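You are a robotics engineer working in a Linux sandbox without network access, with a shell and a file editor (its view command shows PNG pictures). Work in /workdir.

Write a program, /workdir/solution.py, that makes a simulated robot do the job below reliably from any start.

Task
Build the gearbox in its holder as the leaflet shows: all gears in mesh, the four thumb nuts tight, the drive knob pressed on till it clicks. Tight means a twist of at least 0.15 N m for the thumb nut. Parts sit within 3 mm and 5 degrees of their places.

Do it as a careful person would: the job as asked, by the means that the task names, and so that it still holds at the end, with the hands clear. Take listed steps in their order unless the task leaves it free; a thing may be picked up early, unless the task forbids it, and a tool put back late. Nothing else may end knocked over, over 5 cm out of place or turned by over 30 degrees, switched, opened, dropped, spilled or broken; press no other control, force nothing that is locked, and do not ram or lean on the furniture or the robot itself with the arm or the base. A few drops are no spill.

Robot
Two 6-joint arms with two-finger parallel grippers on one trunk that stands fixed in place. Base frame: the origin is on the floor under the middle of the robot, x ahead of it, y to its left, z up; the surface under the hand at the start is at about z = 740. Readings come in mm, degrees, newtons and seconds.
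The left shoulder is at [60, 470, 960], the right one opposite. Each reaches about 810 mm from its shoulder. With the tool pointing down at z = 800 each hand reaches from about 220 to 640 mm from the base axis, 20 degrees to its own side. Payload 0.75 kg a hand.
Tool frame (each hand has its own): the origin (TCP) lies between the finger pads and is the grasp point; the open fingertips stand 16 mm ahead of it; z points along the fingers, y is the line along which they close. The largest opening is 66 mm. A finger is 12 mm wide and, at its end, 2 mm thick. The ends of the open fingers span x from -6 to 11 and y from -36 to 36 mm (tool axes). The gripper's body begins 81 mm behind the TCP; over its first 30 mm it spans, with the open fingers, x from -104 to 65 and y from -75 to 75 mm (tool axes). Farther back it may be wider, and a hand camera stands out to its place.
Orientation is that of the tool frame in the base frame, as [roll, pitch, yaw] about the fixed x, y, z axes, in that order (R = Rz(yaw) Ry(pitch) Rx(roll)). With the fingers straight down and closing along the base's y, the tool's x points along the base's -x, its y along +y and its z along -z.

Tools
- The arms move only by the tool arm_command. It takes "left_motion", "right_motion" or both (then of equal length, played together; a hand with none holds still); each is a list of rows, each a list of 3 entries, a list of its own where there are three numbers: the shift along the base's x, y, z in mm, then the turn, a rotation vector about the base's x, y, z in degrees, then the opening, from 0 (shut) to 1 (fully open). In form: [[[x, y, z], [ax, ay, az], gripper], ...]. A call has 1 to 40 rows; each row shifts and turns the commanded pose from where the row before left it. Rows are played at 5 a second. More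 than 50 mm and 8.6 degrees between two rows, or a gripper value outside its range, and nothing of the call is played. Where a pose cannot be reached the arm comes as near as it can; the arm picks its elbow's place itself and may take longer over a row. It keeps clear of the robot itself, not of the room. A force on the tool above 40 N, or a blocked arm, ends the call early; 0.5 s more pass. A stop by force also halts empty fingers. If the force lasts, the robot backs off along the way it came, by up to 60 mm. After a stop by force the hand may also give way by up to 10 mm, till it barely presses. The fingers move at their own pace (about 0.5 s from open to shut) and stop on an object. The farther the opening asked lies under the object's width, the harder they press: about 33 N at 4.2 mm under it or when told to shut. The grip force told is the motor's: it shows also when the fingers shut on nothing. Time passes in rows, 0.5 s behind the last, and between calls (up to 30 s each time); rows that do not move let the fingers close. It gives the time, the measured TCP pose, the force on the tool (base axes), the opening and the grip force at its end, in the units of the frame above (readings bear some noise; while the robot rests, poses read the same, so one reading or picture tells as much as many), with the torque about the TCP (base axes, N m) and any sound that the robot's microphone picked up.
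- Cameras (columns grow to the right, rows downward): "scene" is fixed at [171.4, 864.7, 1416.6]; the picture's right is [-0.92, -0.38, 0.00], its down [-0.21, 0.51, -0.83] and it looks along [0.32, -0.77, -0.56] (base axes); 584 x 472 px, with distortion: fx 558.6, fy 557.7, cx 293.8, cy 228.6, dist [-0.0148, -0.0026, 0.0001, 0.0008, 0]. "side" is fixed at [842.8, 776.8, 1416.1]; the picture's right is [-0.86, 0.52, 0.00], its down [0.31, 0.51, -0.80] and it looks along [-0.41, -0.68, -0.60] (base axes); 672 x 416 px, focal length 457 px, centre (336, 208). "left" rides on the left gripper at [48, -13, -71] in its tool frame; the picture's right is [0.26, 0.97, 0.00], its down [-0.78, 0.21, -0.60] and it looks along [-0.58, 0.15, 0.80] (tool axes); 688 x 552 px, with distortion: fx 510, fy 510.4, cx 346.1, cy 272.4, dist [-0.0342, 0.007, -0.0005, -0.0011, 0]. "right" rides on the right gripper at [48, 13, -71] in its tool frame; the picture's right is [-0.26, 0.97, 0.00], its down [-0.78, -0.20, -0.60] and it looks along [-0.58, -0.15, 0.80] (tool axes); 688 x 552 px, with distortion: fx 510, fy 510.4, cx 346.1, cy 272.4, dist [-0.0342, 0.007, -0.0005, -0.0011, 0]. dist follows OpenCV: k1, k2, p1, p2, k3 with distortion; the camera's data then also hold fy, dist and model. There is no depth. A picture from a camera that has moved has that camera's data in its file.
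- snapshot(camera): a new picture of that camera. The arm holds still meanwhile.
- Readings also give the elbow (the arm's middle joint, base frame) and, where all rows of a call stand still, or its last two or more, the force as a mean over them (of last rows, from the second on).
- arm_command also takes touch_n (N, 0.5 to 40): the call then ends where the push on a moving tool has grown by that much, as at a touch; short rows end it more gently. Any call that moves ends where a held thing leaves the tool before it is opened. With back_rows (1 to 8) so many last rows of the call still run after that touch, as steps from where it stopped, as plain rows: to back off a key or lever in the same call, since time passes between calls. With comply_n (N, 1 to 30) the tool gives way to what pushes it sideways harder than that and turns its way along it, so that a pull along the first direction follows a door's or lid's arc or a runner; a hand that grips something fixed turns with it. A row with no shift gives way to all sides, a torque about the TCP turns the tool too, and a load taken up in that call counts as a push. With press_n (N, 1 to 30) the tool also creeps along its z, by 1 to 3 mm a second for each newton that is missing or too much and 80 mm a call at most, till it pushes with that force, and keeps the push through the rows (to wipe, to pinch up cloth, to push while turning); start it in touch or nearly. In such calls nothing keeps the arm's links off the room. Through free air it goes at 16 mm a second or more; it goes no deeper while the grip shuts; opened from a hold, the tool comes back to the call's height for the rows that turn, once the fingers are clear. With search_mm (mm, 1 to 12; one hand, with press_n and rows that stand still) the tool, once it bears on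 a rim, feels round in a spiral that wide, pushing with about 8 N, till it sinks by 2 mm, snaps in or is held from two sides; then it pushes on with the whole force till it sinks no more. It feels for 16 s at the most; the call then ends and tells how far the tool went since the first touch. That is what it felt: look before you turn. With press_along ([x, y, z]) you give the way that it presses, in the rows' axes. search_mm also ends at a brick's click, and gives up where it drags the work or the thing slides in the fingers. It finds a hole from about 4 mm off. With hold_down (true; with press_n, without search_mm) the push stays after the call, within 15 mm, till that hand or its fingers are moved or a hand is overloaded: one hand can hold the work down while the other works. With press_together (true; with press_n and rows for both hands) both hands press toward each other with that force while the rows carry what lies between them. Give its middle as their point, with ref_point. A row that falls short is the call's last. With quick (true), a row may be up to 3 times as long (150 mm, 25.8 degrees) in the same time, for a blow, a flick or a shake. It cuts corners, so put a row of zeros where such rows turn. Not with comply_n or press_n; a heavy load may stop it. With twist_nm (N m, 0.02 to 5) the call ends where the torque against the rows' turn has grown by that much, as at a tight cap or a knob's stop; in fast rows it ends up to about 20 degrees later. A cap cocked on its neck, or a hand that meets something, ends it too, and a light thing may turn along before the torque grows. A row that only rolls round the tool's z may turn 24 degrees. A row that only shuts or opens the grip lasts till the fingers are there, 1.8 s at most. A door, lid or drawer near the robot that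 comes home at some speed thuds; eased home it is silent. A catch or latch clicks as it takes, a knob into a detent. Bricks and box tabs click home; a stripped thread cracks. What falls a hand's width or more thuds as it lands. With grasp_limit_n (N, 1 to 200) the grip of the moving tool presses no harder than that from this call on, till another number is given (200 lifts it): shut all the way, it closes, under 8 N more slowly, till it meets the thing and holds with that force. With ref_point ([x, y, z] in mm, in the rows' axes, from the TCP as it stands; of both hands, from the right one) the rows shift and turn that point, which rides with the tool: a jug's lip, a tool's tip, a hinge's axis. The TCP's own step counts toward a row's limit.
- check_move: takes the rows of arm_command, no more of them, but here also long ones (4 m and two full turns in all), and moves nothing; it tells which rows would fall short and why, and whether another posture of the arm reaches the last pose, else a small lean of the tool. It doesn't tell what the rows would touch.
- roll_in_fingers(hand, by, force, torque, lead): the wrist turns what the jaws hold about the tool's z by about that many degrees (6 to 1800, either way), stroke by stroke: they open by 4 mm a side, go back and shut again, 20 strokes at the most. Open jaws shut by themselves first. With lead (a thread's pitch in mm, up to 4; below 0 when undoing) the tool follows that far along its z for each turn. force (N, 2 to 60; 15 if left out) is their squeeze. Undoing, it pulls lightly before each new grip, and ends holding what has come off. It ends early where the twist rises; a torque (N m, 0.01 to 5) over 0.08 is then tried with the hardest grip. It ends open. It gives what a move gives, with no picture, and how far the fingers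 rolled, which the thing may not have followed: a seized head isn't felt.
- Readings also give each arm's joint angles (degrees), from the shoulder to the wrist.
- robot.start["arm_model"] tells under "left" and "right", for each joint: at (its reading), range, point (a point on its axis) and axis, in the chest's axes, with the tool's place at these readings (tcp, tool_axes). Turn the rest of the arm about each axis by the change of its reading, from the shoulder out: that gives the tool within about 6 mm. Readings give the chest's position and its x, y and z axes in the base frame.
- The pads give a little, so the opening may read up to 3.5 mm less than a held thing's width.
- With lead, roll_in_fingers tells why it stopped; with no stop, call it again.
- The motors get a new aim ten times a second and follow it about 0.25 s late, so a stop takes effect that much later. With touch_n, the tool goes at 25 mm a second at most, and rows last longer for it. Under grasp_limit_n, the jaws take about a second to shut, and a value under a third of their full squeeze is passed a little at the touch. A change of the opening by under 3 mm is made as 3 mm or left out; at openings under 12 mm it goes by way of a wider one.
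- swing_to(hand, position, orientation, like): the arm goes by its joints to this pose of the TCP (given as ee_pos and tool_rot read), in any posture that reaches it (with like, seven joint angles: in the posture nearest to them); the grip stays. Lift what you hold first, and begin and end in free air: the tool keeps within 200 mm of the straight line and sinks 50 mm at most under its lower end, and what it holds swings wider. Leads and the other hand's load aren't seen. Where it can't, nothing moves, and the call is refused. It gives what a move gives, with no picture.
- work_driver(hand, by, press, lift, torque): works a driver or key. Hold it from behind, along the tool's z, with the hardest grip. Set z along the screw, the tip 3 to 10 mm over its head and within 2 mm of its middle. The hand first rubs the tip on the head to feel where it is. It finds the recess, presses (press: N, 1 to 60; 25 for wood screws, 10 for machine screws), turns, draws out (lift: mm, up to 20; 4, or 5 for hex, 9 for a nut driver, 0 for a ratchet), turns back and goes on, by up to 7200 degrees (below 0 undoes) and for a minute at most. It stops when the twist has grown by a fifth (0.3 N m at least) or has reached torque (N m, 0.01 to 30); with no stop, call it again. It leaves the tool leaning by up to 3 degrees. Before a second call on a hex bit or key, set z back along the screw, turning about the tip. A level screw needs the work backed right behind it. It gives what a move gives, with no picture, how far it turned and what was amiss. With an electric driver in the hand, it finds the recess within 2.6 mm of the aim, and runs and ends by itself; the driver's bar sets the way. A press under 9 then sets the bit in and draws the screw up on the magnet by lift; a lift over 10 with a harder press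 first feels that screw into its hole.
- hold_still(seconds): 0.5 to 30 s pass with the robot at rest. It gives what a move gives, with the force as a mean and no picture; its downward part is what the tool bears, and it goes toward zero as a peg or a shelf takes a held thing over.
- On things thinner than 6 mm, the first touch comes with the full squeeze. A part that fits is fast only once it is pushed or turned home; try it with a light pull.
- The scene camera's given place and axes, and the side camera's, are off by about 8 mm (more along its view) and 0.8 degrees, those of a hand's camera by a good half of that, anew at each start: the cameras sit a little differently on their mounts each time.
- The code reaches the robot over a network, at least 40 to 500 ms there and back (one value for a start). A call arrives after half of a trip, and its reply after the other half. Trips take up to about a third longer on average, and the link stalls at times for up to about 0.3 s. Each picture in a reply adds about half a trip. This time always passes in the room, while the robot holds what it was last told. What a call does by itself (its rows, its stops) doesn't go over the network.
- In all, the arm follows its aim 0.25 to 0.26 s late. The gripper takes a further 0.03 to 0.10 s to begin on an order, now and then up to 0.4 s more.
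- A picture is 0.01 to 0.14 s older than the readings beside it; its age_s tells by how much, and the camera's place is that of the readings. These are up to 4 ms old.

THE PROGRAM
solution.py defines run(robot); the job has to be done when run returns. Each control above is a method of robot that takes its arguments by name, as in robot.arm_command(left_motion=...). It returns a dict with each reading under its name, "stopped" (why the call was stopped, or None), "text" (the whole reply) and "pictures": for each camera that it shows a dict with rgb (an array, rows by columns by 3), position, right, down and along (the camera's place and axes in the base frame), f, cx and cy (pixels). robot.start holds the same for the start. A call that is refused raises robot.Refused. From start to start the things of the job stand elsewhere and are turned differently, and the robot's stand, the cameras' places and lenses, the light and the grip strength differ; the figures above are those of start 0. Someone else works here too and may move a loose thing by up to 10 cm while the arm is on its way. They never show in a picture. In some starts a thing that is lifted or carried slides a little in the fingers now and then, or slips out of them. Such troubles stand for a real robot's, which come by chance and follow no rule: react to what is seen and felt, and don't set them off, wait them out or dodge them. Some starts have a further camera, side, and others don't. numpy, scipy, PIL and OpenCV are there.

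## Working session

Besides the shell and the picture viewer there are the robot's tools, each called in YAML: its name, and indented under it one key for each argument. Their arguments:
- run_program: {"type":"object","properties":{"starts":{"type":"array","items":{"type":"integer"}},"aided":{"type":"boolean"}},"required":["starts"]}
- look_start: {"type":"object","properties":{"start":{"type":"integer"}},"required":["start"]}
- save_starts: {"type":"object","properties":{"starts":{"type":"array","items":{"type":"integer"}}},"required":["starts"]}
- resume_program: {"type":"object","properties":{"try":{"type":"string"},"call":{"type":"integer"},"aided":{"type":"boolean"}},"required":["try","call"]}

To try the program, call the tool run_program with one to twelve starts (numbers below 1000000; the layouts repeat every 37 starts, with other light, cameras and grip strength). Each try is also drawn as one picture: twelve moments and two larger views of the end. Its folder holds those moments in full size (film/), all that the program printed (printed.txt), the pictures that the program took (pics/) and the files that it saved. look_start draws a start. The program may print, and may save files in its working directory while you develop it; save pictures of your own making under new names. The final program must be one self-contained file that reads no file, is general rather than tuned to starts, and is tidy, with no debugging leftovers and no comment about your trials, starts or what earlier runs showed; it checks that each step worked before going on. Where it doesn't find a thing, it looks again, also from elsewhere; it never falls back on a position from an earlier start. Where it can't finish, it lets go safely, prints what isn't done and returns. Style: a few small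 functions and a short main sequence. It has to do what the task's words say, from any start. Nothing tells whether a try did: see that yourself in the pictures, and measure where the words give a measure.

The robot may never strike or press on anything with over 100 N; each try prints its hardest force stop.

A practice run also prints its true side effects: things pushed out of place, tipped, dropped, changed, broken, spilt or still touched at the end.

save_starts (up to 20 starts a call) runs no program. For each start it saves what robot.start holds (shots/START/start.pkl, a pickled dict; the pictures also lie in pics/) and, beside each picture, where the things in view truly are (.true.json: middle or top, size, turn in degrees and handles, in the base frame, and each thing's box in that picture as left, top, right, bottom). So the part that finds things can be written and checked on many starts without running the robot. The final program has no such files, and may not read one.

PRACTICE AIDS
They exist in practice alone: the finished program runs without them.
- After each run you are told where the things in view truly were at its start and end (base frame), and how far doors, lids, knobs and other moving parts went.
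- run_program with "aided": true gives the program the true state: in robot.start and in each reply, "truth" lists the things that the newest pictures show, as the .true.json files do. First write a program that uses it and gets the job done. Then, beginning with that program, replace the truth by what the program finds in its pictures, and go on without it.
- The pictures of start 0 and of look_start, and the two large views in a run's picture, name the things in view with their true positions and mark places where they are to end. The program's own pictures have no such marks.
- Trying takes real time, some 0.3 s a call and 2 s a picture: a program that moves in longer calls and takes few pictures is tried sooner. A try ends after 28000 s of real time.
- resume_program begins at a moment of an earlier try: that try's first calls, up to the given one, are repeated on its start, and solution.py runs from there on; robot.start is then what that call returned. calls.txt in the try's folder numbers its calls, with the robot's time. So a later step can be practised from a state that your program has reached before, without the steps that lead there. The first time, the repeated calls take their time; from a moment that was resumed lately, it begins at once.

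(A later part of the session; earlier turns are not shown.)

```bash
cd /workdir/dev; cat arm.py parts.py
```

```text
from vis import *

JOINT_AXES = (2, 1, 1, 0, 1, 0)
JOINT_LIMITS = np.array([[-170, -100, 5, -100, 9, -165], [170, 69.2, 172, 100, 120, 165]])
MASSES = ((1, (12, 0, 205), 0.79), (2, (105, 0, 0), 0.32), (3, (51, 0, 0), 0.41), (4, (47, 0, 0), 0.12), (5, (0, 0, 0), 0.7))
# Degrees by which each joint's aim has to lead it: always, per N m of load, in moving, and per N m in moving.
LEADS = np.array([[0, 0, 0.17, 0], [0, -0.19, 0.5, 0.085], [0, -0.13, 0.22, 0.055],
                  [0, -0.8, 0.1, 0.2], [0, -0.75, 0.1, 0.2], [0, 0, 0.14, 0]])
LEAD_SPREAD = np.array([[0.03, 0, 0.06, 0], [0.15, 0.03, 0.15, 0.025], [0.1, 0.03, 0.1, 0.02],
                        [0.05, 0.4, 0.05, 0.1], [0.05, 0.25, 0.05, 0.1], [0.03, 0, 0.05, 0]])
LEAST_STEP = np.array([0.05, 0.1, 0.15, 0.2, 0.12, 0.2])
BREAKAWAY = np.array([0.25, 0.3, 0.5, 0.7, 0.7, 0.7])
RELUCTANCE = np.array([0.02, 0.02, 3, 0.1, 0.05, 0.002])
SPIRAL_PUSH = [2]  # dev


class Setback(Exception):
    """Something went amiss that another try may mend."""


def links(q):
    """Frames of the six joints and of the tool, from the shoulder."""
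    frames, T = [], np.eye(4)
    for axis, angle, (x, z) in zip(JOINT_AXES, np.radians(q - (0, 0, 90, 0, 0, 0)),
                                   ((0, 0), (0, 0), (59.55, 300), (200, 0), (100, 0), (105, 0))):
        step, i, j = shift(x, 0, z), (axis + 1) % 3, (axis + 2) % 3
        step[i, i] = step[j, j] = np.cos(angle)
        step[j, i], step[i, j] = np.sin(angle), -np.sin(angle)
        T = T @ step
        frames.append(T)
    return frames + [T @ np.array([[0, 0, 1, 95.0], [0, 1, 0, 0], [-1, 0, 0, 0], [0, 0, 0, 1]])]


def jacobian(q, point=(0, 0, 0)):
    """Shift (mm) of a point of the tool and its turn (degrees), in base axes, for each degree of each joint."""
    frames = links(q)
    axes = np.array([T[:3, a] for T, a in zip(frames, JOINT_AXES)])
    arms = apply(frames[-1], point) - [T[:3, 3] for T in frames[:6]]
    return np.c_[np.radians(np.cross(axes, arms)), axes].T


def gravity(q):
    """Torque (N m) that the arm's weight puts on each joint."""
    frames = links(q)
    pulls = [(k, apply(frames[k], centre), 9.81e-3 * mass) for k, centre, mass in MASSES]
    return np.array([sum(weight * ((p[0] - T[0, 3]) * T[1, axis] - (p[1] - T[1, 3]) * T[0, axis]) for k, p, weight in pulls if k >= j)
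                     for j, (T, axis) in enumerate(zip(frames, JOINT_AXES))])


def solve_joints(T):
    """Joint angles for a tool pose given from the shoulder, and how far the wrist is stretched (mm)."""
    wrist = T[:3, 3] - 200 * T[:3, 2]
    upper, far = np.hypot(59.55, 300), np.linalg.norm(wrist)
    at_shoulder = np.arccos(np.clip((upper ** 2 + far ** 2 - 300 ** 2) / (2 * upper * far), -1, 1))
    at_elbow = np.arccos(np.clip((far ** 2 - upper ** 2 - 300 ** 2) / (2 * upper * 300), -1, 1))
    kink = np.arctan2(59.55, 300)
    waist, shoulder = np.arctan2(wrist[1], wrist[0]), np.arccos(wrist[2] / far) - at_shoulder - kink
    c, s = np.cos(waist), np.sin(waist)
    cp, sp = np.sin(shoulder + at_elbow + kink), -np.cos(shoulder + at_elbow + kink)
    R = np.array([[c * cp, s * cp, -sp], [-s, c, 0], [c * sp, s * sp, cp]]) @ T[:3, :3]
    return np.degrees([waist, shoulder, at_elbow + kink, np.arctan2(R[1, 2], -R[2, 2]),
                       np.arccos(np.clip(R[0, 2], -1, 1)), np.arctan2(R[0, 1], -R[0, 0])]), far


def gap(A, B):
    """Shift and turn, in base axes, that take pose A to pose B."""
    return np.r_[B[:3, 3] - A[:3, 3], twist(frame(rot=B[:3, :3] @ A[:3, :3].T))[3:]]


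def nudge(J, miss):
    """Steps of the shoulder, and of as few other joints as will do, that take up a miss."""
    ways = []
    for used in product((0, 1), (1,), *4 * [(0, 1)]):
        A = J * used
        step = np.linalg.solve(A.T @ A + 0.01 * np.eye(6), A.T @ miss)
        if np.delete(np.abs(step) >= LEAST_STEP * used, 1).all():
            ways.append((np.sum((miss - A @ step) ** 2) + 0.5 * np.sum((A * LEAST_STEP) ** 2) + 0.01 * step @ step, step))
    return min(ways, key=lambda way: way[0])[1]


def leaning(heading, lean):
    """Tool orientation with the fingers down, tipped by lean toward the heading; they close level."""
    return turn(z=heading) @ turn(y=180 - lean)


def heading_of(T):
    return yaw_of(T @ turn(y=-180))


def told_pose(position, orientation):
    return frame(position, Rotation.from_euler('xyz', orientation, degrees=True).as_matrix())


def camera_pose(data):
    U, _, V = np.linalg.svd(np.array([data['right'], data['down'], data['along']]).T)
    return frame(data['position'], U @ V)


class Arm:
    """One arm. Poses are true ones: the arm's build errors, its sag and its friction are made up for here."""

    def __init__(self, robot, name):
        self.robot, self.name = robot, name
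        start = robot.start
        self.shoulder = np.add(start['chest position'], start['arm_model'][name]['point'][1])
        self.signs = np.array([-1, 1, 1, -1, 1, -1]) if name == 'left' else np.ones(6)
        self.given_mount = untwist(np.array([48.1, -12.8, -70.8, -31.14, -23.97, 72.44]) if name == 'left' else
                                   np.array([48.1, 12.8, -70.8, -25.67, -33.36, 100.79]))
        self.leads, self.doubts = LEADS.copy(), np.array([np.diag(spread ** 2) for spread in LEAD_SPREAD])
        self.set_errors(np.zeros(17))
        self.opening, self.anchored, self.heard = 66.0, False, []
        self.read(start)
        self.command = self.motor_pose(self.at_ease())

    def set_errors(self, errors):
        """Errors of the six joint zeros, of the camera's mount (six) and of the arm's foot (five)."""
        self.errors, self.zeros = errors, errors[:6]
        self.mount = self.given_mount @ untwist(errors[6:12])
        self.foot = shift(*self.shoulder) @ untwist(np.r_[errors[12:], 0])

    def motor_pose(self, q):
        return shift(*self.shoulder) @ links(q)[-1]

    def pose_at(self, q):
        return self.foot @ links(q + self.zeros)[-1]

    @property
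    def pose(self):
        return self.pose_at(self.q)

    def joints_for(self, T):
        return solve_joints(inv(self.foot) @ T)[0] - self.zeros

    def strain(self, T):
        """How hard this pose is on the arm: 0 well within its limits, endless beyond them."""
        q, far = solve_joints(inv(self.foot) @ T)
        q = q - self.zeros
        if far > 602 or (q < JOINT_LIMITS[0]).any() or (q > JOINT_LIMITS[1]).any():
            return np.inf
        return max(far - 570, 0) / 15 + max(far - 590, 0) / 2 + max(q[1] - 66, 0) + max(24 - q[4], 0) / 6

    def bearing(self, point):
        return np.degrees(np.arctan2(point[1] - self.shoulder[1], point[0] - self.shoulder[0]))

    def swing(self, T):
        """How far the tool's heading is turned from the way in which the arm points."""
        return wrap(heading_of(T) - self.bearing(T[:3, 3]))

    def match_joints(self, q, T, weight):
        """Joint angles near these that give the pose, which is the finer reading."""
        J, W = jacobian(q), np.square([1, 1, 1, weight, weight, weight])
        return q + np.linalg.solve(J.T @ (J * W[:, None]) + np.eye(6), J.T @ (W * gap(self.motor_pose(q), T)))

    def read(self, reply):
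        told = told_pose(reply[self.name + '_ee_pos'], reply[self.name + '_tool_rot'])
        self.angles = reply[self.name + '_joint angles']
        self.q = self.match_joints(np.array(self.angles)[[0, 1, 3, 4, 5, 6]] * self.signs, told, 1)
        self.width, self.push = reply[self.name + '_width'], reply[self.name + '_contact_force'][2]
        self.moment = np.array(reply[self.name + '_moment'])
        self.heard += [reply['heard']] if reply.get('heard') else []
        self.reply = reply

    def look(self):
        data = self.robot.snapshot(camera=self.name)['pictures'][self.name]
        told = frame(self.motor_pose(self.q)[:3, 3], (camera_pose(data) @ inv(self.given_mount))[:3, :3])
        self.q = self.match_joints(self.q, told, 10)
        return data

    def terms(self, q, way, push=0):
        load = gravity(q) + (push * np.degrees(jacobian(q)[2]) / 1000 if push else 0)
        return np.c_[np.ones(6), load, way, way * np.abs(load)]

    def aim_for(self, q, way, push=0):
        """Aims that bring the joints to q, each moving its way (0: at rest), while the tool bears down with push."""
        return q + (self.leads * self.terms(q, way, push)).sum(1)

    def at_ease(self):
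        return self.aim_for(self.q, np.zeros(6))

    def learn(self, way):
        """Take note of the leads at which the joints that went these ways have come to rest."""
        for j, x in enumerate(self.terms(self.q, way)):
            if way[j]:
                P = self.doubts[j] + np.diag((0.15 * LEAD_SPREAD[j]) ** 2)
                gain = P @ x / (x @ P @ x + 0.18 ** 2)
                self.leads[j] += gain * np.clip(self.aim[j] - self.q[j] - x @ self.leads[j], -0.6, 0.6)
                self.doubts[j] = P - np.outer(gain, x @ P)

    def anchor(self):
        """Swing to where the tool is anyway, so that rows start from a known command."""
        if not self.anchored:
            T = self.motor_pose(self.at_ease())
            position, orientation = T[:3, 3].round(1), Rotation.from_matrix(T[:3, :3]).as_euler('xyz', degrees=True).round(1)
            try:
                self.read(self.robot.swing_to(hand=self.name, position=position.tolist(), orientation=orientation.tolist(), like=self.angles))
                self.command, self.anchored = told_pose(position, orientation), not self.reply['stopped']
            except self.robot.Refused:
                pass

    def rows_to(self, T, longest):
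        """Rows that take the command to this pose; they are rounded as the robot rounds them."""
        step, rows = gap(self.command, T), []
        for left in range(int(max(np.linalg.norm(step[:3]) / 49, np.linalg.norm(step[3:]) / 8.5) / longest) + 1, 0, -1):
            step = gap(self.command, T) / left
            move, spin = step[:3].round(1), step[3:].round(2)
            self.command = frame(self.command[:3, 3] + move, (turn(*spin) @ self.command)[:3, :3])
            rows.append([move.tolist(), spin.tolist(), min(self.opening / 66, 1.0)])
        return rows

    def play(self, aims, opening=None, after=0, **options):
        """Send joint aims as rows of the arm's command; the opening changes after so many of them."""
        rows = []
        for k, aim in enumerate(aims):
            if opening is not None and k == after:
                self.opening = float(opening)
            rows += self.rows_to(self.motor_pose(aim), 3 if options.get('quick') else 1)
        self.aim = aims[-1]
        for k in range(0, len(rows), 40):
            self.read(self.robot.arm_command(**{self.name + '_motion': rows[k:k + 40]}, **options))
            if self.reply['stopped']:
                self.command, self.anchored = self.motor_pose(self.q), False
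                raise Setback(f'the {self.name} arm {self.reply["stopped"]}')

    def path(self, A, B, speed):
        """Poses from A to B, swinging about the shoulder, a row apart and easing in and out."""
        ends = []
        for T in (A, B):
            bearing = self.bearing(T[:3, 3])
            place = apply(turn(z=-bearing), T[:3, 3] - self.shoulder)
            ends.append(np.r_[bearing, place, self.swing(T), twist(turn(y=-180) @ turn(z=-heading_of(T)) @ T)[3:]])
        whole, step = gap(A, B), ends[1] - ends[0]
        n = int(max(np.linalg.norm(whole[:3]) / speed, np.linalg.norm(whole[3:]) / 6, abs(step[4]) / 7)) + 2
        t = np.arange(1, n + 1) / n
        return [shift(*self.shoulder) @ turn(z=v[0]) @ shift(*v[1:4]) @ leaning(v[4], 0) @ turn(*v[5:])
                for v in ends[0] + np.outer(t - 0.4 * np.sin(2 * np.pi * t) / (2 * np.pi), step)]

    def aims_along(self, poses, push=0):
        """Aims that lead through these poses, and how far each joint has then gone since it last turned round."""
        aims, last, run = [], self.q, np.zeros(6)
        for goal in map(self.joints_for, poses):
            run, last = np.where((goal - last) * run > 0, run, 0) + goal - last, goal
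            aims.append(self.aim_for(goal, np.sign(run) * (np.abs(run) > 0.08), push))
        return aims, run

    def move(self, *poses, speed=35, settle=True, **options):
        """Go through free air, by way of these poses."""
        self.anchor()
        aims, run = self.aims_along([U for A, B in zip((self.pose,) + poses, poses) for U in self.path(A, B, speed)])
        self.play(aims + settle * aims[-1:], **options)
        if settle:
            say('   move', self.aim - self.q - (self.leads * self.terms(self.q, np.sign(run))).sum(1), np.sign(run) * (np.abs(run) > 0.8), twist(inv(poses[-1]) @ self.pose)[:3], 'F %.1f' % self.push)  # dev
            self.learn(np.sign(run) * (np.abs(run) > 0.8))

    def grip(self, opening, **options):
        """Move the fingers alone, with the joints at ease."""
        self.play(2 * [self.at_ease()], opening, after=1, **options)

    def line_up(self, T, point, lever, within):
        """Nudge the joints till a swing of the shoulder alone would bring the tool's point down to its place at T.

        The lever (mm) is how far from that point a wrong yaw tells."""
        q, weights = self.joints_for(T), np.array([1, 1, 1, 0.6, 0.6, np.radians(lever)])
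        q[1] += 7 / jacobian(q, point)[2, 1]
        if apply(self.pose, point)[2] - apply(T, point)[2] > 11:
            self.move(self.pose_at(q), speed=5)
        for tries in range(8):
            J = jacobian(self.q + self.zeros, point)
            miss = np.r_[apply(T, point) - apply(self.pose, point), gap(self.pose, T)[3:]]
            left = miss - J[:, 1] * miss[2] / J[2, 1]
            amiss, askew = np.hypot(*left[:2]) + lever * abs(np.radians(left[5])), np.hypot(*left[3:5]) > 0.9 + 0.1 * tries
            say('   line', (turn(z=-self.q[0])[:3, :3] @ left[:3])[:2], left[3:], 'h %.1f' % -miss[2], 'F %.1f' % self.push)  # dev
            if amiss > 25:
                raise Setback(f'the {self.name} arm does not get there')
            step = nudge(J * weights[:, None], miss * weights)
            height = step[1] * -J[2, 1]
            step[1] = 0 if 3.5 < height < 12 else (7 - height) / J[2, 1]
            way = np.sign(step) * (np.abs(step) > LEAST_STEP)
            if amiss < within + 0.08 * tries and not askew or not way.any() or tries == 7:
                return
            aim, kick = self.aim_for(self.q + step * np.abs(way), way), way * np.maximum(BREAKAWAY - np.abs(step), 0)
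            self.play([aim + kick, aim - 0.4 * kick, aim - 0.4 * kick])

    def sink(self, depth, toward=None, push=0):
        """Lower the tool by its shoulder; the other joints rest, or go to the pose given. Gives whether it was free."""
        J = jacobian(self.q + self.zeros)
        step = np.zeros(6) if toward is None else self.joints_for(toward) - self.q
        step[1] += (-depth - J[2] @ step) / J[2, 1]
        way = np.sign(step) * (np.abs(step) > 1.7 * LEAST_STEP)
        way[1] = 1
        n = int(depth / 2.5) + 1
        aims = [self.aim_for(self.q + step * (k + 1) / n, way, push) for k in range(n)]
        self.play(aims + aims[-1:])
        if self.push < 4.5 and not push:
            self.learn(np.eye(6)[1])
        return self.push < 6

    def spiral(self, T, point, radius, rocking):
        """Bear down lightly while the tool's point goes twice round its place at T, rocking by so many degrees."""
        weights = np.array([1, 1, 1, 0.15, 0.15, 0.3])
        J = jacobian(self.q + self.zeros, point) * weights[:, None]
        steps = np.linalg.solve(J.T @ J + np.diag(RELUCTANCE), J.T) * weights
        centre = np.r_[(apply(T, point) - apply(self.pose, point))[:2], -1, 0, 0, gap(self.pose, T)[5]]
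        aims, last = [], self.q
        for k, r in enumerate([*np.linspace(radius - 0.8, radius, 16), 0]):
            q = self.q + steps @ (centre + (r * np.cos(k * np.pi / 4), r * np.sin(k * np.pi / 4), 0, 0, 0, rocking * np.sin(k * 1.18)))
            way, last = np.tanh((q - last) / 0.05), q
            way[1] = 1
            aims.append(self.aim_for(q, way, push=SPIRAL_PUSH[0]))
        self.play(aims + aims[-1:])
from arm import *

TABLE, PLATE = 740.0, 754.2
STUDS = 35.355 * np.array([(1, 1), (-1, 1), (-1, -1), (1, -1)])
STUD_TOP, SHAFT_TOP = 84.2, 99.7
PAD = np.array([3.2, 0, 13])
PINS = 24 * np.array([(1, 0), (-0.5, 0.866), (-0.5, -0.866)])


def plate_shape():
    """The base plate with its studs, from the middle of its top."""
    m = Shape()
    for s in (-1, 1):
        m.line((50.1 * s, -45, 0), (50.1 * s, 45, 0), 30)
        m.line((-45, 50.1 * s, 0), (45, 50.1 * s, 0), 30)
    for x, y in STUDS:
        m.wall(2.9, 2, STUD_TOP - 4, x, y, 20)
        m.tube(2.9, 0, STUD_TOP - 3, x, y)
        m.circle(1.9, STUD_TOP, x, y, 12)
        m.circle(2.9, 0, x, y, 12)
    m.circle(12.3, 0)
    m.box(50.1, 50.1, -10, 0)
    return m


def holder_shape():
    """The base plate in its holder."""
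    m = plate_shape()
    for s in (-1, 1):
        m.line((64.9 * s, -68, -10), (64.9 * s, 68, -10), 20)
        m.line((-58, 74.9 * s, -10), (58, 74.9 * s, -10), 20)
    for x, y in np.sign(STUDS):
        m.circle(3.95, -9.55, 57.07 * x, 67.08 * y, 12)
    m.box(64.9, 74.9, -13, -10)
    return m


def loft(*levels):
    """Corners of a solid from its levels, each a z with the spans along x and y."""
    return np.array([(x, y, z) for z, *span in levels for x in span[:2] for y in span[2:]], float)


def finger_corners(width, side):
    """Corners of one finger in the tool's frame."""
    corners = loft((16.3, -1, 8.4, -0.1, 1.5), (-18, -23.4, 14.7, 3.5, 17.3), (-35, -30, 18, 5.2, 26), (-75, -32, 25, 5.2, 28))
    return (corners + (0, width / 2, 0)) * (1, side, 1)


def fingers_shape(width):
    m = Shape()
    for side in (-1, 1):
        m.hull(finger_corners(width, side))
    return m


def skin(corners):
    """Points about 5 mm apart on the faces of a solid, given as four corners for each of its levels."""
    rings = corners.reshape(-1, 4, 3)[:, [0, 1, 3, 2]]
    faces = [rings[0]] + [(a[k - 1], a[k], b[k], b[k - 1]) for a, b in zip(rings, rings[1:]) for k in range(4)]
    points = []
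    for a, b, c, d in faces:
        for u in np.linspace(0, 1, int(np.linalg.norm(c - d) / 5) + 2):
            points.append(np.linspace(a + u * (b - a), d + u * (c - d), int(np.linalg.norm(d - a) / 5) + 2))
    return np.vstack(points)


FINGER_SKIN = np.vstack([skin(finger_corners(0, 1)), skin(loft((-35, 15, 19, 6, 27), (-46, 15, 30, 6, 28), (-56, 15, 29, 6, 28)))])
RAIL = loft((-70, -20, 16, -76, 76), (-96, -23, 19, -76, 76))
WRIST = loft((-90, -30, 26, -33, 33), (-200, -30, 30, -30, 30))
CAMERA = loft((-63, 38, 47, -24, 24), (-69, 28, 57, -26, 26), (-80, 17, 65, -26, 26), (-93, 17, 55, -22, 22))
BRACKET = loft((-98, -106, -25, -24, 24), (-140, -106, -25, -24, 24))
BODY_SKIN = np.vstack([skin(solid) for solid in (RAIL, WRIST, CAMERA, BRACKET)])


def hand_skin(*openings):
    return np.vstack([BODY_SKIN] + [(FINGER_SKIN + (0, w / 2, 0)) * (1, side, 1) for w in openings for side in (-1, 1)])


def clearance(points, posts):
    """How near the points come to upright cylinders (x, y, radius, top)."""
    posts = posts[(posts[:, :2] + posts[:, 2:3] + 20 > points[:, :2].min(0)).all(1) &
                  (posts[:, :2] - posts[:, 2:3] - 20 < points[:, :2].max(0)).all(1)]
    points = points[points[:, 2] < posts[:, 3].max(initial=0) + 20]
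    side = np.hypot(points[:, :1] - posts[:, 0], points[:, 1:2] - posts[:, 1]) - posts[:, 2]
    return np.maximum(side, points[:, 2:] - posts[:, 3]).min(initial=20)


def carrier_shape(disc, planets=0):
    """A carrier's disc and pins, with so many planets on them."""
    m = Shape()
    m.drum(28.9, disc - 7.1, disc, n=60)
    for x, y in PINS[planets:]:
        m.pin(disc, disc + 19.55, x, y)
    for x, y in PINS[:planets]:
        m.drum(7.47, disc + 12.1, disc + 21.1, x, y, 4.12)
        m.tube(13, disc, disc + 12, x, y)
    return m


def output_shape():
    m = carrier_shape(26.15)
    m.drum(12, 0, 9)
    m.tube(15, 9, 19)
    return m


def middle_shape():
    m = carrier_shape(28.8)
    m.gear(12.5)
    m.tube(7, 12.5, 21.7)
    return m


def planet_shape():
    m = Shape()
    m.gear(12.1)
    m.drum(7.47, 12.1, 21.1, bore=4.12)
    return m


def shaft_shape(foot):
    m = Shape()
    m.pin(foot, 52.5)
    return m


def sun_shape():
    m = shaft_shape(22.7)
    m.gear(12.9)
    m.drum(6.9, 12.9, 22.7)
    return m


def housing_shape(height, bore):
    m = Shape()
    m.drum(44, 0, height, n=80)
    m.tubes[0] = (0, 0, 44, bore, 0, height)
    for x, y in STUDS:
        m.drum(6.97, 0, height, x, y, 3.29, 24)
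    return m


def ring_shape():
    m = housing_shape(29.5, 38.7)
    m.circle(38.7, 0, n=60)
    for k in range(36):
        for s in (-1, 1):
            m.line(*apply(turn(z=10 * k), [(35, 0.62 * s, 29.5), (38.5, 1.7 * s, 29.5)]), 2)
    return m


def cover_shape():
    m = housing_shape(15.8, 0)
    m.drum(15.95, 15.8, 25.8, bore=11.95, n=40)
    m.circle(5.9, 19.2, n=20)
    return m


def bearing_shape():
    m = Shape()
    m.drum(10.97, 0, 7, bore=4.34)
    m.circle(9.41, 7)
    m.circle(6.03, 7, n=24)
    return m


def nut_shape():
    m = Shape()
    m.circle(11, 14)
    m.circle(3.31, 14, n=26)
    m.circle(11.3, 4.3)
    m.wall(11.3, 4.3, 14)
    m.tube(11, 4.3, 14, bore=3.31)
    m.drum(6.5, 0, 4.3, n=24)
    return m


def knob_shape():
    m = Shape()
    m.drum(24.05, 7.8, 19.8, n=60)
    m.tube(10, 0, 7.8)
    return m


class Part:
    """One kind of part, upright, from the middle of its foot.

    colour: limits of hue, saturation and brightness (the table's is 1). period: the turn after which it looks
    the same, 0 if round. posts: upright cylinders (x, y, radius, top) that hold it, the first being its body.
    grip: the width between the pads, and the height of the fingertips. lever: the radius at which its turn has to fit."""

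    def __init__(self, name, count, shape, colour, period, posts, grip, feet=(TABLE,)):
        self.name, self.count, self.shape, self.colour, self.period, self.feet = name, count, shape, colour, period, feet
        self.posts, (self.width, self.tips) = np.array(posts, float), grip
        self.radius, self.height = (np.hypot(*self.posts[:, :2].T) + self.posts[:, 2]).max(), self.posts[:, 3].max()
        self.lever = {0: 2, 90: 50}.get(period, 13)

    def yaws(self, step):
        return np.arange(0, self.period or 1, step)

    def copies(self):
        """The turns that leave the part as it is."""
        return [turn(z=a) for a in np.arange(0, 360, self.period or 10)]

    def grips(self, lean):
        """Poses of the tool, from the part, in which it can be gripped at this lean."""
        lowest = 3.3 * np.cos(np.radians(lean)) + 5.2 * np.sin(np.radians(lean))
        tool = shift(z=self.tips + lowest) @ leaning(0, lean) @ shift(*-PAD)
        if self is RING:
            return [turn(z=a) @ shift(39.3) @ turn(z=b) @ tool for a in (-15, -5, 5, 15) for b in (-90, 90)]
        if self in (OUTPUT, MIDDLE):
            return [shift(*PINS[0]) @ turn(z=180 + a) @ tool for a in range(-90, 91, 10)]
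        return [turn(z=a) @ tool for a in self.yaws(10)]

    def posts_at(self, T):
        tops = apply(T, np.c_[self.posts[:, :2], self.posts[:, 3]])
        return np.c_[tops[:, :2], self.posts[:, 2], tops[:, 2]]


HOLDER = holder_shape()
ORANGE = (14, 29, 0.63, 1, 0.5, 9)
OUTPUT = Part('output carrier', 1, output_shape(), ORANGE, 120, [(0, 0, 29, 26.2)] + [(x, y, 3.9, 45.7) for x, y in PINS], (7.8, 33))
MIDDLE = Part('middle carrier', 1, middle_shape(), (208, 236, 0.5, 1, 0.3, 9), 120,
              [(0, 0, 29, 28.8)] + [(x, y, 3.9, 48.4) for x, y in PINS], (7.8, 35.5))
RING = Part('ring gear', 2, ring_shape(), (-30, 330, 0, 0.27, 0.36, 1.3), 90,
            [(0, 0, 44, 29.5)] + [(x, y, 7, 29.5) for x, y in STUDS], (9.4, 19))
PLANET = Part('planet gear', 6, planet_shape(), (41, 60, 0.7, 1, 0.3, 9), 30, [(0, 0, 7.5, 21.1), (0, 0, 13.6, 12.1)], (15, 13.6))
SUN = Part('sun gear', 1, sun_shape(), (-15, 13, 0.62, 1, 0.2, 9), 30, [(0, 0, 3.9, 52.5), (0, 0, 7, 22.7), (0, 0, 13.6, 13)], (7.8, 30))
COVER = Part('cover', 1, cover_shape(), (155, 195, 0.45, 1, 0.15, 9), 90,
             [(0, 0, 16, 25.8), (0, 0, 44, 15.8)] + [(x, y, 7, 15.8) for x, y in STUDS], (31.9, 17.3))
BEARING = Part('ball bearing', 1, bearing_shape(), (208, 240, 0.33, 1, 0.3, 9), 0, [(0, 0, 11, 7)], (22, 2), (TABLE + 16, TABLE))
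NUT = Part('thumb nut', 4, nut_shape(), (-30, 330, 0, 0.5, 0, 0.5), 0, [(0, 0, 11, 14)], (22, 4.8))
KNOB = Part('drive knob', 1, knob_shape(), ORANGE, 0, [(0, 0, 24.3, 19.8)], (48.3, 9))
PARTS = (OUTPUT, MIDDLE, RING, PLANET, SUN, COVER, BEARING, NUT, KNOB)
GEARS = (MIDDLE, PLANET, SUN)
```

```bash
cd /workdir/dev; cat cell.py plan.py
```

```text
from arm import *
from parts import *

ERROR_SPREAD = np.array([1.5, 1, 1, 4, 3, 3, 4, 4, 4, 0.3, 0.3, 0.3, 8, 5, 3, 0.35, 0.35])
STANDING, CASING = (10, 10, 1.0, 0.2, 0.2, 10), (1, 1, 0.5, 0.1, 0.1, 0.4)
CORE_IN_VIEW, CORE_UNDER_LOAD = (1.5, 1.5, 0.1, 0.1, 0.1, 5), (0.4, 0.4, 0.4, 0.1, 0.1, 1.5)
WOOD = (24, 42, 0.35, 0.75, 0.3, 9)
SWEEP = ((15, 260, -30), (12, 440, -10), (-8, 440, -10), (-15, 260, -30), (-28, 440, -10),
         (-42, 270, -30), (-48, 440, -12), (-66, 400, -22), (-68, 270, -30))
HOLDER_VIEWS = ((0, 0, 0, 280), (-15, 0, 0, 260), (0, -30, 0, 240), (15, 0, -30, 220), (30, -30, 0, 230),
                (32, 0, 0, 200), (30, 30, 0, 230), (15, 0, 30, 220), (0, 30, 0, 240), (0, 0, 60, 320), (0, 0, -60, 320))
PLATFORM = (185 - 1e5, 0, 1e5, 833)


class Unfinished(Exception):
    pass


class View(Picture):
    """A hand camera's picture, with the posture in which it was taken."""

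    def __init__(self, arm):
        super().__init__(arm.look())
        self.arm, self.q = arm, arm.q
        self.fingers, self.hsv = (fingers_shape(arm.width), inv(arm.mount)), None
        hidden = np.zeros(self.rgb.shape[:2], np.uint8)
        for side in (-1, 1):
            corners = finger_corners(arm.width, side)
            corners[12:] = (corners[8:12] + corners[12:]) / 2
            cv2.fillConvexPoly(hidden, cv2.convexHull(self.project(apply(inv(arm.mount), corners)).astype(np.int32)), 1)
        self.clear = cv2.dilate(hidden, np.ones((9, 9))) == 0

    @property
    def camera(self):
        return self.arm.pose_at(self.q) @ self.arm.mount

    def on_level(self, uv, z):
        """Where the rays through these pixels meet the level z."""
        C = self.camera
        rays = self.rays(uv) @ C[:3, :3].T
        return C[:3, 3] + rays * (z - C[2, 3]) / np.minimum(rays[:, 2:], -0.05)

    def mask(self, colour):
        """The pixels of this colour, leaving out the hand's own fingers."""
        if self.hsv is None:
            self.hsv = cv2.cvtColor(self.smooth / 255, cv2.COLOR_RGB2HSV)
            self.hsv[..., 0] = (self.hsv[..., 0] + 30) % 360 - 30
            wood = cv2.inRange(self.hsv, (24, 0.35, 0.15), (42, 0.68, 1)) > 0
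            self.hsv[..., 2] /= np.percentile(self.hsv[wood, 2], 60) if wood.any() else 0.6
        return (cv2.inRange(self.hsv, colour[0::2], colour[1::2]) > 0) & self.clear

    def match(self, shape, guesses, reach, spread, others=()):
        """Best fit near these poses (base frame): the pose, the share of edge matched, and the share in view."""
        C = inv(self.camera)
        others = [self.fingers] + [(other, C @ T) for other, T in others]
        starts = self.search(shape, [C @ T for T in guesses], reach, others)[:3]
        fits = [self.fit(shape, T, spread, others, (5, 3, 2, 2), prior=C @ self.settle(inv(C) @ T, guesses[0])) for _, T in starts]
        if not fits:
            return guesses[0], 0.0, 0.0
        T, share, _ = max(fits, key=lambda fit: fit[1])
        eye = inv(T)[:3, 3]
        return inv(C) @ T, share, len(self.outline(shape, T, others)[0]) / (~shape.hides(shape.samples(eye)[0], eye)).sum()

    def settle(self, T, like):
        """T moved along its line of sight to the height of the other pose, and tilted as that is."""
        eye = self.camera[:3, 3]
        place = eye + (T[:3, 3] - eye) * (like[2, 3] - eye[2]) / (T[2, 3] - eye[2])
        return frame(place, (like @ turn(z=yaw_of(inv(like) @ T)))[:3, :3])

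    def spot(self, part, foot, known=()):
        """Share of matched edge and pose of each such part that stands at this level, away from the known places."""
        found, wood = [], self.mask(WOOD)
        mask = cv2.morphologyEx(self.mask(part.colour).astype(np.uint8), cv2.MORPH_CLOSE, np.ones((3, 3)))
        for pixels in blobs(cv2.morphologyEx(mask, cv2.MORPH_OPEN, np.ones((2, 2)))):
            points = self.on_level(pixels, foot + 0.7 * part.posts[0, 3] * (part is not SUN) + 10 * (part is SUN))
            (x, y), radius = cv2.minEnclosingCircle(points[:, :2].astype(np.float32))
            if not 0.6 * part.radius < radius < 1.25 * part.radius + 12 or not within_reach(x, y) or \
                    any(np.hypot(x - T[0, 3], y - T[1, 3]) < part.radius for T in known):
                continue
            around = Shape()
            around.circle(part.radius + (10 if foot == TABLE else 33), TABLE, x, y)
            uv = self.project(apply(inv(self.camera), around.points)).astype(int).clip(0, self.size - 1)
            if wood[uv[:, 1], uv[:, 0]].mean() < 0.3:
                continue
            guesses = [shift(x, y, foot) @ turn(z=a) for a in part.yaws(max(part.period / 18, 5))]
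            T, share, seen = self.match(part.shape, guesses, 8 + part.radius / 3, STANDING)
            if share > 0.5 and seen > 0.7 and abs(T[2, 3] - foot) < 5:
                found.append((share * seen, upright(T)))
        return found


def within_reach(x, y):
    return x > 150 and np.hypot(x - 60, abs(y) - 470) < 800


def blobs(mask, least=30):
    count, labels, stats, _ = cv2.connectedComponentsWithStats(mask.astype(np.uint8))
    return [np.argwhere(labels == k)[:, ::-1] for k in range(1, count) if stats[k, cv2.CC_STAT_AREA] >= least]


class Thing:
    """A part as last seen: on the table, or built in."""

    def __init__(self, part, pose):
        self.part, self.shape, self.pose, self.built = part, part.shape, pose, False


class Cell:
    """The two arms and what is known of the table."""

    def __init__(self, robot):
        self.arms = [Arm(robot, 'left'), Arm(robot, 'right')]
        self.holder, self.sightings, self.things, self.stand, self.busy = None, [], [], None, None
        self.casing, self.core, self.load = plate_shape(), None, None

    def park(self, arm):
        arm.move(shift(z=max(0, 960 - arm.pose[2, 3])) @ arm.pose, shift(*arm.shoulder[:2], 1010) @ shift(270) @ leaning(0, 0))
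        arm.anchored = False

    def use(self, arm):
        """Get the other arm out of this one's way."""
        for other in self.arms:
            if other is not arm and other.name == self.busy:
                self.park(other)
        self.busy = arm.name

    def sweep(self, arm, swing=0):
        """Pictures of this arm's half of the table."""
        views, side = [], np.sign(arm.shoulder[1])
        self.use(arm)
        arm.move(shift(z=max(0, 960 - arm.pose[2, 3])) @ arm.pose, settle=False)
        for bearing, reach, lean in SWEEP:
            arm.move(shift(*arm.shoulder[:2], 1010) @ turn(z=side * bearing + swing) @ shift(reach) @ leaning(0, lean), opening=66)
            views.append(View(arm))
        return views

    def spot_holder(self, views):
        """The holder's pose as the best of these pictures shows it, or None."""
        best, pose = 170, None
        for view in views:
            red, blue = view.smooth[..., 0], view.smooth[..., 2]
            white = ((blue > 0.7 * red) & (blue > 1.6 * np.median(blue))).astype(np.uint8)
            for pixels in blobs(cv2.morphologyEx(white, cv2.MORPH_OPEN, np.ones((13, 13))), 2000):
                (x, y), size, yaw = cv2.minAreaRect(view.on_level(pixels[::7], PLATE)[:, :2].astype(np.float32))
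                if 75 < min(size) and max(size) < 135:
                    guesses = [inv(view.camera) @ shift(x, y, PLATE + z) @ turn(z=yaw + a + b)
                               for z in (-20, 0, 20) for a in (0, 90) for b in (-5, 0, 5)]
                    T, share = self.fit_holder(view, guesses, 30)[:2]
                    merit = share ** 2 * len(view.outline(HOLDER, T, [view.fingers])[0])
                    if merit > best:
                        best, pose = merit, upright(view.camera @ T)
        return pose

    def fit_holder(self, view, guesses, reach):
        fits = [view.fit(HOLDER, T, (20, 20, 20, 5, 5, 5), [view.fingers], (10, 8, 6, 4, 3, 2, 2))
                for _, T in view.search(HOLDER, guesses, reach, [view.fingers])[:3]]
        return max(fits, key=lambda fit: fit[1], default=(np.eye(4), 0.0, None))

    def view_pose(self, arm, point, lean, swing, roll, distance, floor):
        """Tool pose from which the camera looks at the point, as near as the arm gets."""
        R = leaning(arm.bearing(point) + swing, lean) @ turn(z=roll)
        T = shift(*(point - apply(R @ arm.mount, (0, 0, distance)))) @ R
        T[2, 3] = max(T[2, 3], floor)
        for _ in range(60):
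            if solve_joints(inv(arm.foot) @ T)[1] > 585:
                T[:2, 3] -= 0.01 * (T[:2, 3] - arm.shoulder[:2])
        return T

    def calibrate(self, arm):
        """Look at the holder from many sides, and learn the arm's errors from what is seen."""
        seen = 0
        self.use(arm)
        for lean, swing, roll, distance in HOLDER_VIEWS:
            arm.move(self.view_pose(arm, apply(self.holder, (0, 0, 35)), lean, swing, roll, distance, PLATE + 145))
            view = View(arm)
            guesses = [inv(view.camera) @ self.holder @ shift(z=z) @ turn(z=a)
                       for z in ((-20, -10, 0, 10, 20) if seen < 4 else (0,)) for a in ((-6, -3, 0, 3, 6) if seen < 4 else (0,))]
            T, share, info = self.fit_holder(view, guesses, 110 if seen < 4 else 30)
            if share > 0.62:
                seen += 1
                self.add_sighting(view, T, info)
                self.adjust()
        return seen >= 7

    def add_sighting(self, view, T, info):
        spread = np.linalg.inv(info) + np.diag(np.square([0.15, 0.15, 0.15, 0.04, 0.04, 0.04]))
        self.sightings.append((view.arm, view.q, T, np.linalg.cholesky(np.linalg.inv(spread)).T))

    def adjust(self):
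        """The arms' errors and the holder's place that agree best with all sightings."""
        def misses(x):
            self.holder = shift(x[0], x[1], PLATE) @ turn(z=x[2])
            for arm, errors in zip(self.arms, x[3:].reshape(2, -1)):
                arm.set_errors(errors)
            return np.array([W @ twist(inv(arm.pose_at(q) @ arm.mount @ T) @ self.holder) for arm, q, T, W in self.sightings])

        x = np.concatenate([self.holder[:2, 3], [yaw_of(self.holder)]] + [arm.errors for arm in self.arms])
        hold = np.diag(np.r_[0, 0, 0, np.tile(1 / ERROR_SPREAD ** 2, 2)])
        for _ in range(2):
            miss = misses(x)
            J = np.stack([(misses(x + 1e-3 * e) - miss) / 1e-3 for e in np.eye(len(x))], 2)
            weight = np.ones(len(miss))
            for _ in range(8):
                step = -np.linalg.solve(np.einsum('n,nij,nik->jk', weight, J, J) + hold,
                                        np.einsum('n,nij,ni->j', weight, J, miss) + hold @ x)
                weight = 1 / (1 + ((miss + J @ step) ** 2).sum(1) / 25)
            x = x + step
        return misses(x)

    def missing(self, part):
        return part.count - sum(thing.part is part for thing in self.things)

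    def note(self, views, least=0.7):
        """Add the parts that these pictures show well and that are not known yet; gives the doubtful finds."""
        doubtful = []
        for part in filter(self.missing, PARTS):
            known = [thing.pose for thing in self.things]
            found = [find for view in views for foot in part.feet for find in view.spot(part, foot, known)]
            for merit, T in sorted(found, key=lambda find: -find[0]):
                if merit < least:
                    doubtful.append((part, T))
                elif self.missing(part) and self.is_free(T[:2, 3], part.radius / 2):
                    self.things.append(Thing(part, T))
                    if part is BEARING and T[2, 3] > TABLE + 8:
                        self.stand = T[:2, 3]
        return doubtful

    def find(self, views):
        """Note what these pictures show, with a closer look at doubtful finds; gives whether all parts are known."""
        for part, T in self.note(views):
            if self.missing(part) and self.is_free(T[:2, 3], part.radius / 2):
                say('  closer', part.name, T[:3, 3])  # dev
                self.note([self.watch(self.arm_near(T), T[:3, 3], 220)], 0.62)
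        return not any(map(self.missing, PARTS))

    def arm_near(self, T):
        return min(self.arms, key=lambda arm: np.linalg.norm(arm.shoulder - T[:3, 3]))

    def is_free(self, place, radius):
        return np.abs(apply(inv(self.holder), (*place, PLATE))[:2]).max() > 50 + radius and \
            all(np.linalg.norm(place - thing.pose[:2, 3]) > radius + 0.8 * thing.part.radius for thing in self.things)

    def is_over_gearbox(self, T):
        return np.abs((inv(self.holder) @ T)[:2, 3]).max() < 60

    def posts(self, but=None, at=None):
        """All that stands up from the table, as upright cylinders; for work at the gearbox, not its wide bodies."""
        posts = [(*apply(self.holder, (x, y, 0))[:2], 3, PLATE + STUD_TOP) for x, y in STUDS]
        posts += [(*apply(self.holder, (x, y, 0))[:2], 29, PLATE) for x in (-30, 30) for y in (-30, 30)] + [PLATFORM]
        bearing, inside = but is not None and but.part is BEARING, at is not None and self.is_over_gearbox(at)
        if self.stand is not None and not bearing:
            posts += [(*self.stand, 35, TABLE + 6), (*self.stand, 7, TABLE + 23)]
        for thing in self.things:
            if thing is not but:
                posts += [post for post in thing.part.posts_at(thing.pose)
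                          if not (thing.built and inside) or post[2] < 12 or post[3] > PLATE + 80 and not bearing]
        return np.array(posts)

    def posts_to_come(self):
        """The finished gearbox, as upright cylinders."""
        posts = [(0, 0, 44, 76), (0, 0, 16, 86), (0, 0, 4, SHAFT_TOP)] + [(x, y, 11, 92) for x, y in STUDS]
        return np.array([(*apply(self.holder, (x, y, 0))[:2], radius, PLATE + top) for x, y, radius, top in posts])

    def on_core(self, T):
        """This pose, shifted to the axis or the pin of the loose core that is nearest."""
        places = apply(self.core.pose, [(x, y, 0) for x, y in ((0, 0), *PINS)])[:, :2]
        return frame((*places[np.linalg.norm(places - T[:2, 3], axis=1).argmin()], T[2, 3]), T[:3, :3])

    def around(self, thing, T):
        """Shapes and poses of what may hide part of a thing at this pose."""
        near = [(other.part.shape, other.pose) for other in self.things
                if other is not thing and np.linalg.norm(other.pose[:2, 3] - T[:2, 3]) < 100]
        return near + [(HOLDER, self.holder)]

    def register(self, view):
        """The small shift at which this picture shows the gearbox; the pose of its loose core is brought up to date."""
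        C = inv(view.camera)
        others = [view.fingers] + ([(self.load.part.shape, C @ self.load.pose)] if self.load else [])
        T, share, _ = view.fit(self.casing, C @ self.holder, CASING, others, (8, 6, 4, 3, 2, 2), about=shift(z=50))
        error = inv(C) @ T @ inv(self.holder) if share > 0.58 else np.eye(4)
        say('  casing', twist(shift(z=-50) @ inv(self.holder) @ inv(C) @ T @ shift(z=50)), 'share %.2f' % share, len(view.outline(self.casing, T, others)[0]))  # dev
        LOG[-1].setdefault('fits', []).append((self.casing, T))  # dev
        if self.core:
            C = C @ error
            others += [(self.casing, C @ self.holder)] + [(t.shape, C @ t.pose) for t in self.things if t.built and t.part is BEARING]
            T, share, _ = view.fit(self.core.shape, C @ self.core.pose, CORE_UNDER_LOAD if self.load else CORE_IN_VIEW, others,
                                   (10, 8, 6, 4, 3, 2, 2))
            say('  core', twist(inv(self.core.pose) @ inv(C) @ T), twist(inv(self.holder) @ inv(C) @ T), 'share %.2f' % share, len(view.outline(self.core.shape, T, others)[0]))  # dev
            LOG[-1]['fits'].append((self.core.shape, T))  # dev
            if share > 0.55:
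                self.core.pose = shift(*(inv(C) @ T)[:2, 3], self.core.pose[2, 3]) @ turn(z=yaw_of(inv(C) @ T))
        return error

    def watch(self, arm, point, distance=190, swing=0):
        """A picture of the point from above, with the hand clear of everything."""
        self.use(arm)
        lean = np.clip((np.linalg.norm(point[:2] - arm.shoulder[:2]) - 640) / 4, 0, 25) - np.clip((330 - point[0]) / 3, 0, 30)
        T, posts = self.view_pose(arm, point, lean, swing, 0, distance, TABLE + 70), self.posts()
        while clearance(apply(T, hand_skin(66)), posts) < 18:
            T = self.view_pose(arm, point, lean, swing, 0, distance, T[2, 3] + 10)
        self.travel(arm, T, opening=66)
        return View(arm)

    def travel(self, arm, T, hang=20, **options):
        """Go straight to the pose if the way is clear, else up, over and down; hang is how far the load reaches down."""
        high = PLATE + 112 + hang
        A = arm.pose
        hand, posts = hand_skin(arm.opening, options.get('opening', arm.opening)), self.posts()
        if self.load is None and all(clearance(apply(U, hand), posts) > 10 for U in arm.path(A, T, 12)):
            return arm.move(T, speed=25, **options)
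        if A[2, 3] < high - 3:
            arm.move(shift(z=high - A[2, 3]) @ A, speed=25, settle=False)
        return arm.move(*[shift(z=high - T[2, 3]) @ T][:int(T[2, 3] < high - 3)], T, **options)
from cell import *

LEANS = (0, 8, 15, 20, 25, 30, 35, 40, 45, 50, 55)


def rate(arm, T, hand, posts):
    """Merit of a tool pose: clear of the posts, well within reach, and with the wrist little twisted."""
    swing = abs(arm.swing(T))
    strain = np.inf if swing > 145 else arm.strain(T)
    if strain < np.inf:
        strain = max(strain, arm.strain(shift(z=max(0, PLATE + 135 - T[2, 3])) @ T))
    if strain == np.inf or apply(T, BODY_SKIN)[:, 2].min() < TABLE + 6:
        return -np.inf
    room = clearance(apply(T, hand), posts)
    return -np.inf if room < 1 else -24 / min(room, 14) - strain - (swing / 60) ** 2


def best_pose(arm, poses, hand, posts):
    return max(((rate(arm, T, hand, posts), T) for T in poses), key=lambda pair: pair[0])


def best_stroke(arm, poses, hand, posts):
    """Merit and poses of the best clockwise stroke, given tool poses 10 degrees apart all round a nut."""
    merits = np.array([rate(arm, T, hand, posts) for T in poses])
    strokes = [np.arange(k, k - n, -1) for k in range(len(poses)) for n in range(7, 24, 2)]
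    merit, stroke = max(((merits[stroke].min() + len(stroke) / 3 - 4.5, stroke) for stroke in strokes), key=lambda pair: pair[0])
    return min(merit, -1.7), [poses[k] for k in stroke]


def choose_grip(cell, arm, thing, goals):
    """Merit, tool pose for taking the thing, and the pose in which the thing is then set down."""
    part, here, there = thing.part, cell.posts(thing, thing.pose), cell.posts(thing, goals[0])
    wide, narrow = (hand_skin(part.width, min(part.width + more, 66)) for more in (14, 7))
    own = part.posts[1:] if part is RING else part.posts[2:]
    best = (-np.inf, None, None)
    for lean in LEANS:
        cost = lean / 12 + max(lean - 35, 0) / 3
        for grip in part.grips(lean):
            if -3.4 - cost < best[0] or part in (RING, OUTPUT, MIDDLE) and clearance(apply(grip, wide), own) < 3:
                continue
            take, pick = best_pose(arm, [thing.pose @ copy @ grip for copy in part.copies()], wide, here)
            if take - 1.7 - cost > best[0]:
                places = [goal @ copy @ grip for goal in goals for copy in part.copies()]
                if part is NUT and cell.is_over_gearbox(goals[0]):
                    put, (place, *_) = best_stroke(arm, places, narrow, there)
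                else:
                    put, place = best_pose(arm, places, narrow, there)
                if take + put - cost > best[0]:
                    best = (take + put - cost, pick, place @ inv(pick) @ thing.pose)
    return best


def free_places(cell, thing):
    """Places on the table with room round them, those first that both arms reach best."""
    others = np.array([(*other.pose[:2, 3], other.part.radius) for other in cell.things if other is not thing] +
                      [(*cell.stand, 35)] * (cell.stand is not None))
    places = []
    for x in range(310 + int(thing.part.radius), 620, 15):
        for y in range(-360, 361, 15):
            beside = np.maximum(np.abs(apply(inv(cell.holder), (x, y, PLATE))[:2]) - (65, 75), 0)
            room = min(np.linalg.norm(beside), (np.hypot(others[:, 0] - x, others[:, 1] - y) - others[:, 2]).min()) - thing.part.radius
            if room > 12:
                places.append((np.hypot(x - 60, abs(y) + 470) - 3 * min(room, 40), x, y))
    return [shift(x, y, TABLE) for _, x, y in sorted(places)]


def will_be_hemmed_in(cell, thing):
    """Whether the finished gearbox would leave no good grip on a loose thing."""
    part = thing.part
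    hand, posts = hand_skin(part.width, min(part.width + 14, 66)), np.r_[cell.posts(thing), cell.posts_to_come()]
    poses = (thing.pose @ copy @ grip for lean in LEANS[:-2] for grip in part.grips(lean) for copy in part.copies())
    return 0 < thing.pose[0, 3] - cell.holder[0, 3] < 200 and not any(rate(arm, T, hand, posts) > -7 for T in poses for arm in cell.arms)


def choose_clearing(cell):
    """Arm, thing and goals for moving a thing aside that will be hemmed in and can be taken now; else None."""
    best = (-np.inf, None)
    for thing in cell.things:
        if not thing.built and not cell.is_over_gearbox(thing.pose) and will_be_hemmed_in(cell, thing):
            stops = [place @ turn(z=a) for place in free_places(cell, thing)[:150:6] for a in thing.part.yaws(30)]
            for arm in cell.arms:
                merit, _, stop = choose_grip(cell, arm, thing, stops)
                if merit > best[0]:
                    best = (merit, (arm, thing, [shift(*stop[:3, 3]) @ turn(z=a) for a in thing.part.yaws(15)]))
    return best[1]


def choose_way(cell, things, goals):
    """Arm, thing and goals for the next pick: these goals if they can be reached well, else a place on the way."""
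    merit, arm, thing = max(((choose_grip(cell, arm, thing, goals)[0], arm, thing) for thing in things for arm in cell.arms),
                            key=lambda way: way[0])
    best = (merit, arm, thing, goals)
    if merit > -13:
        return best[1:]
    places = free_places(cell, things[0])[:60:6]
    tries = [(thing, place) for place in places for thing in things]
    for count, (thing, place) in enumerate(tries):
        stops = [place @ turn(z=a) for a in thing.part.yaws(15)]
        (first, _, stop), arm = max(((choose_grip(cell, arm, thing, stops), arm) for arm in cell.arms), key=lambda way: way[0][0])
        if first > -np.inf:
            now, thing.pose = thing.pose, stop
            second = max(choose_grip(cell, arm, thing, goals)[0] for arm in cell.arms)
            thing.pose = now
            if min(first, second) - 3 > best[0]:
                best = (min(first, second) - 3, arm, thing, [stop])
        if best[0] > -14 - count / 2:
            break
    if best[0] == -np.inf:
        raise Unfinished(f'no way was found to take the {things[0].part.name} to its place')
    return best[1:]
```

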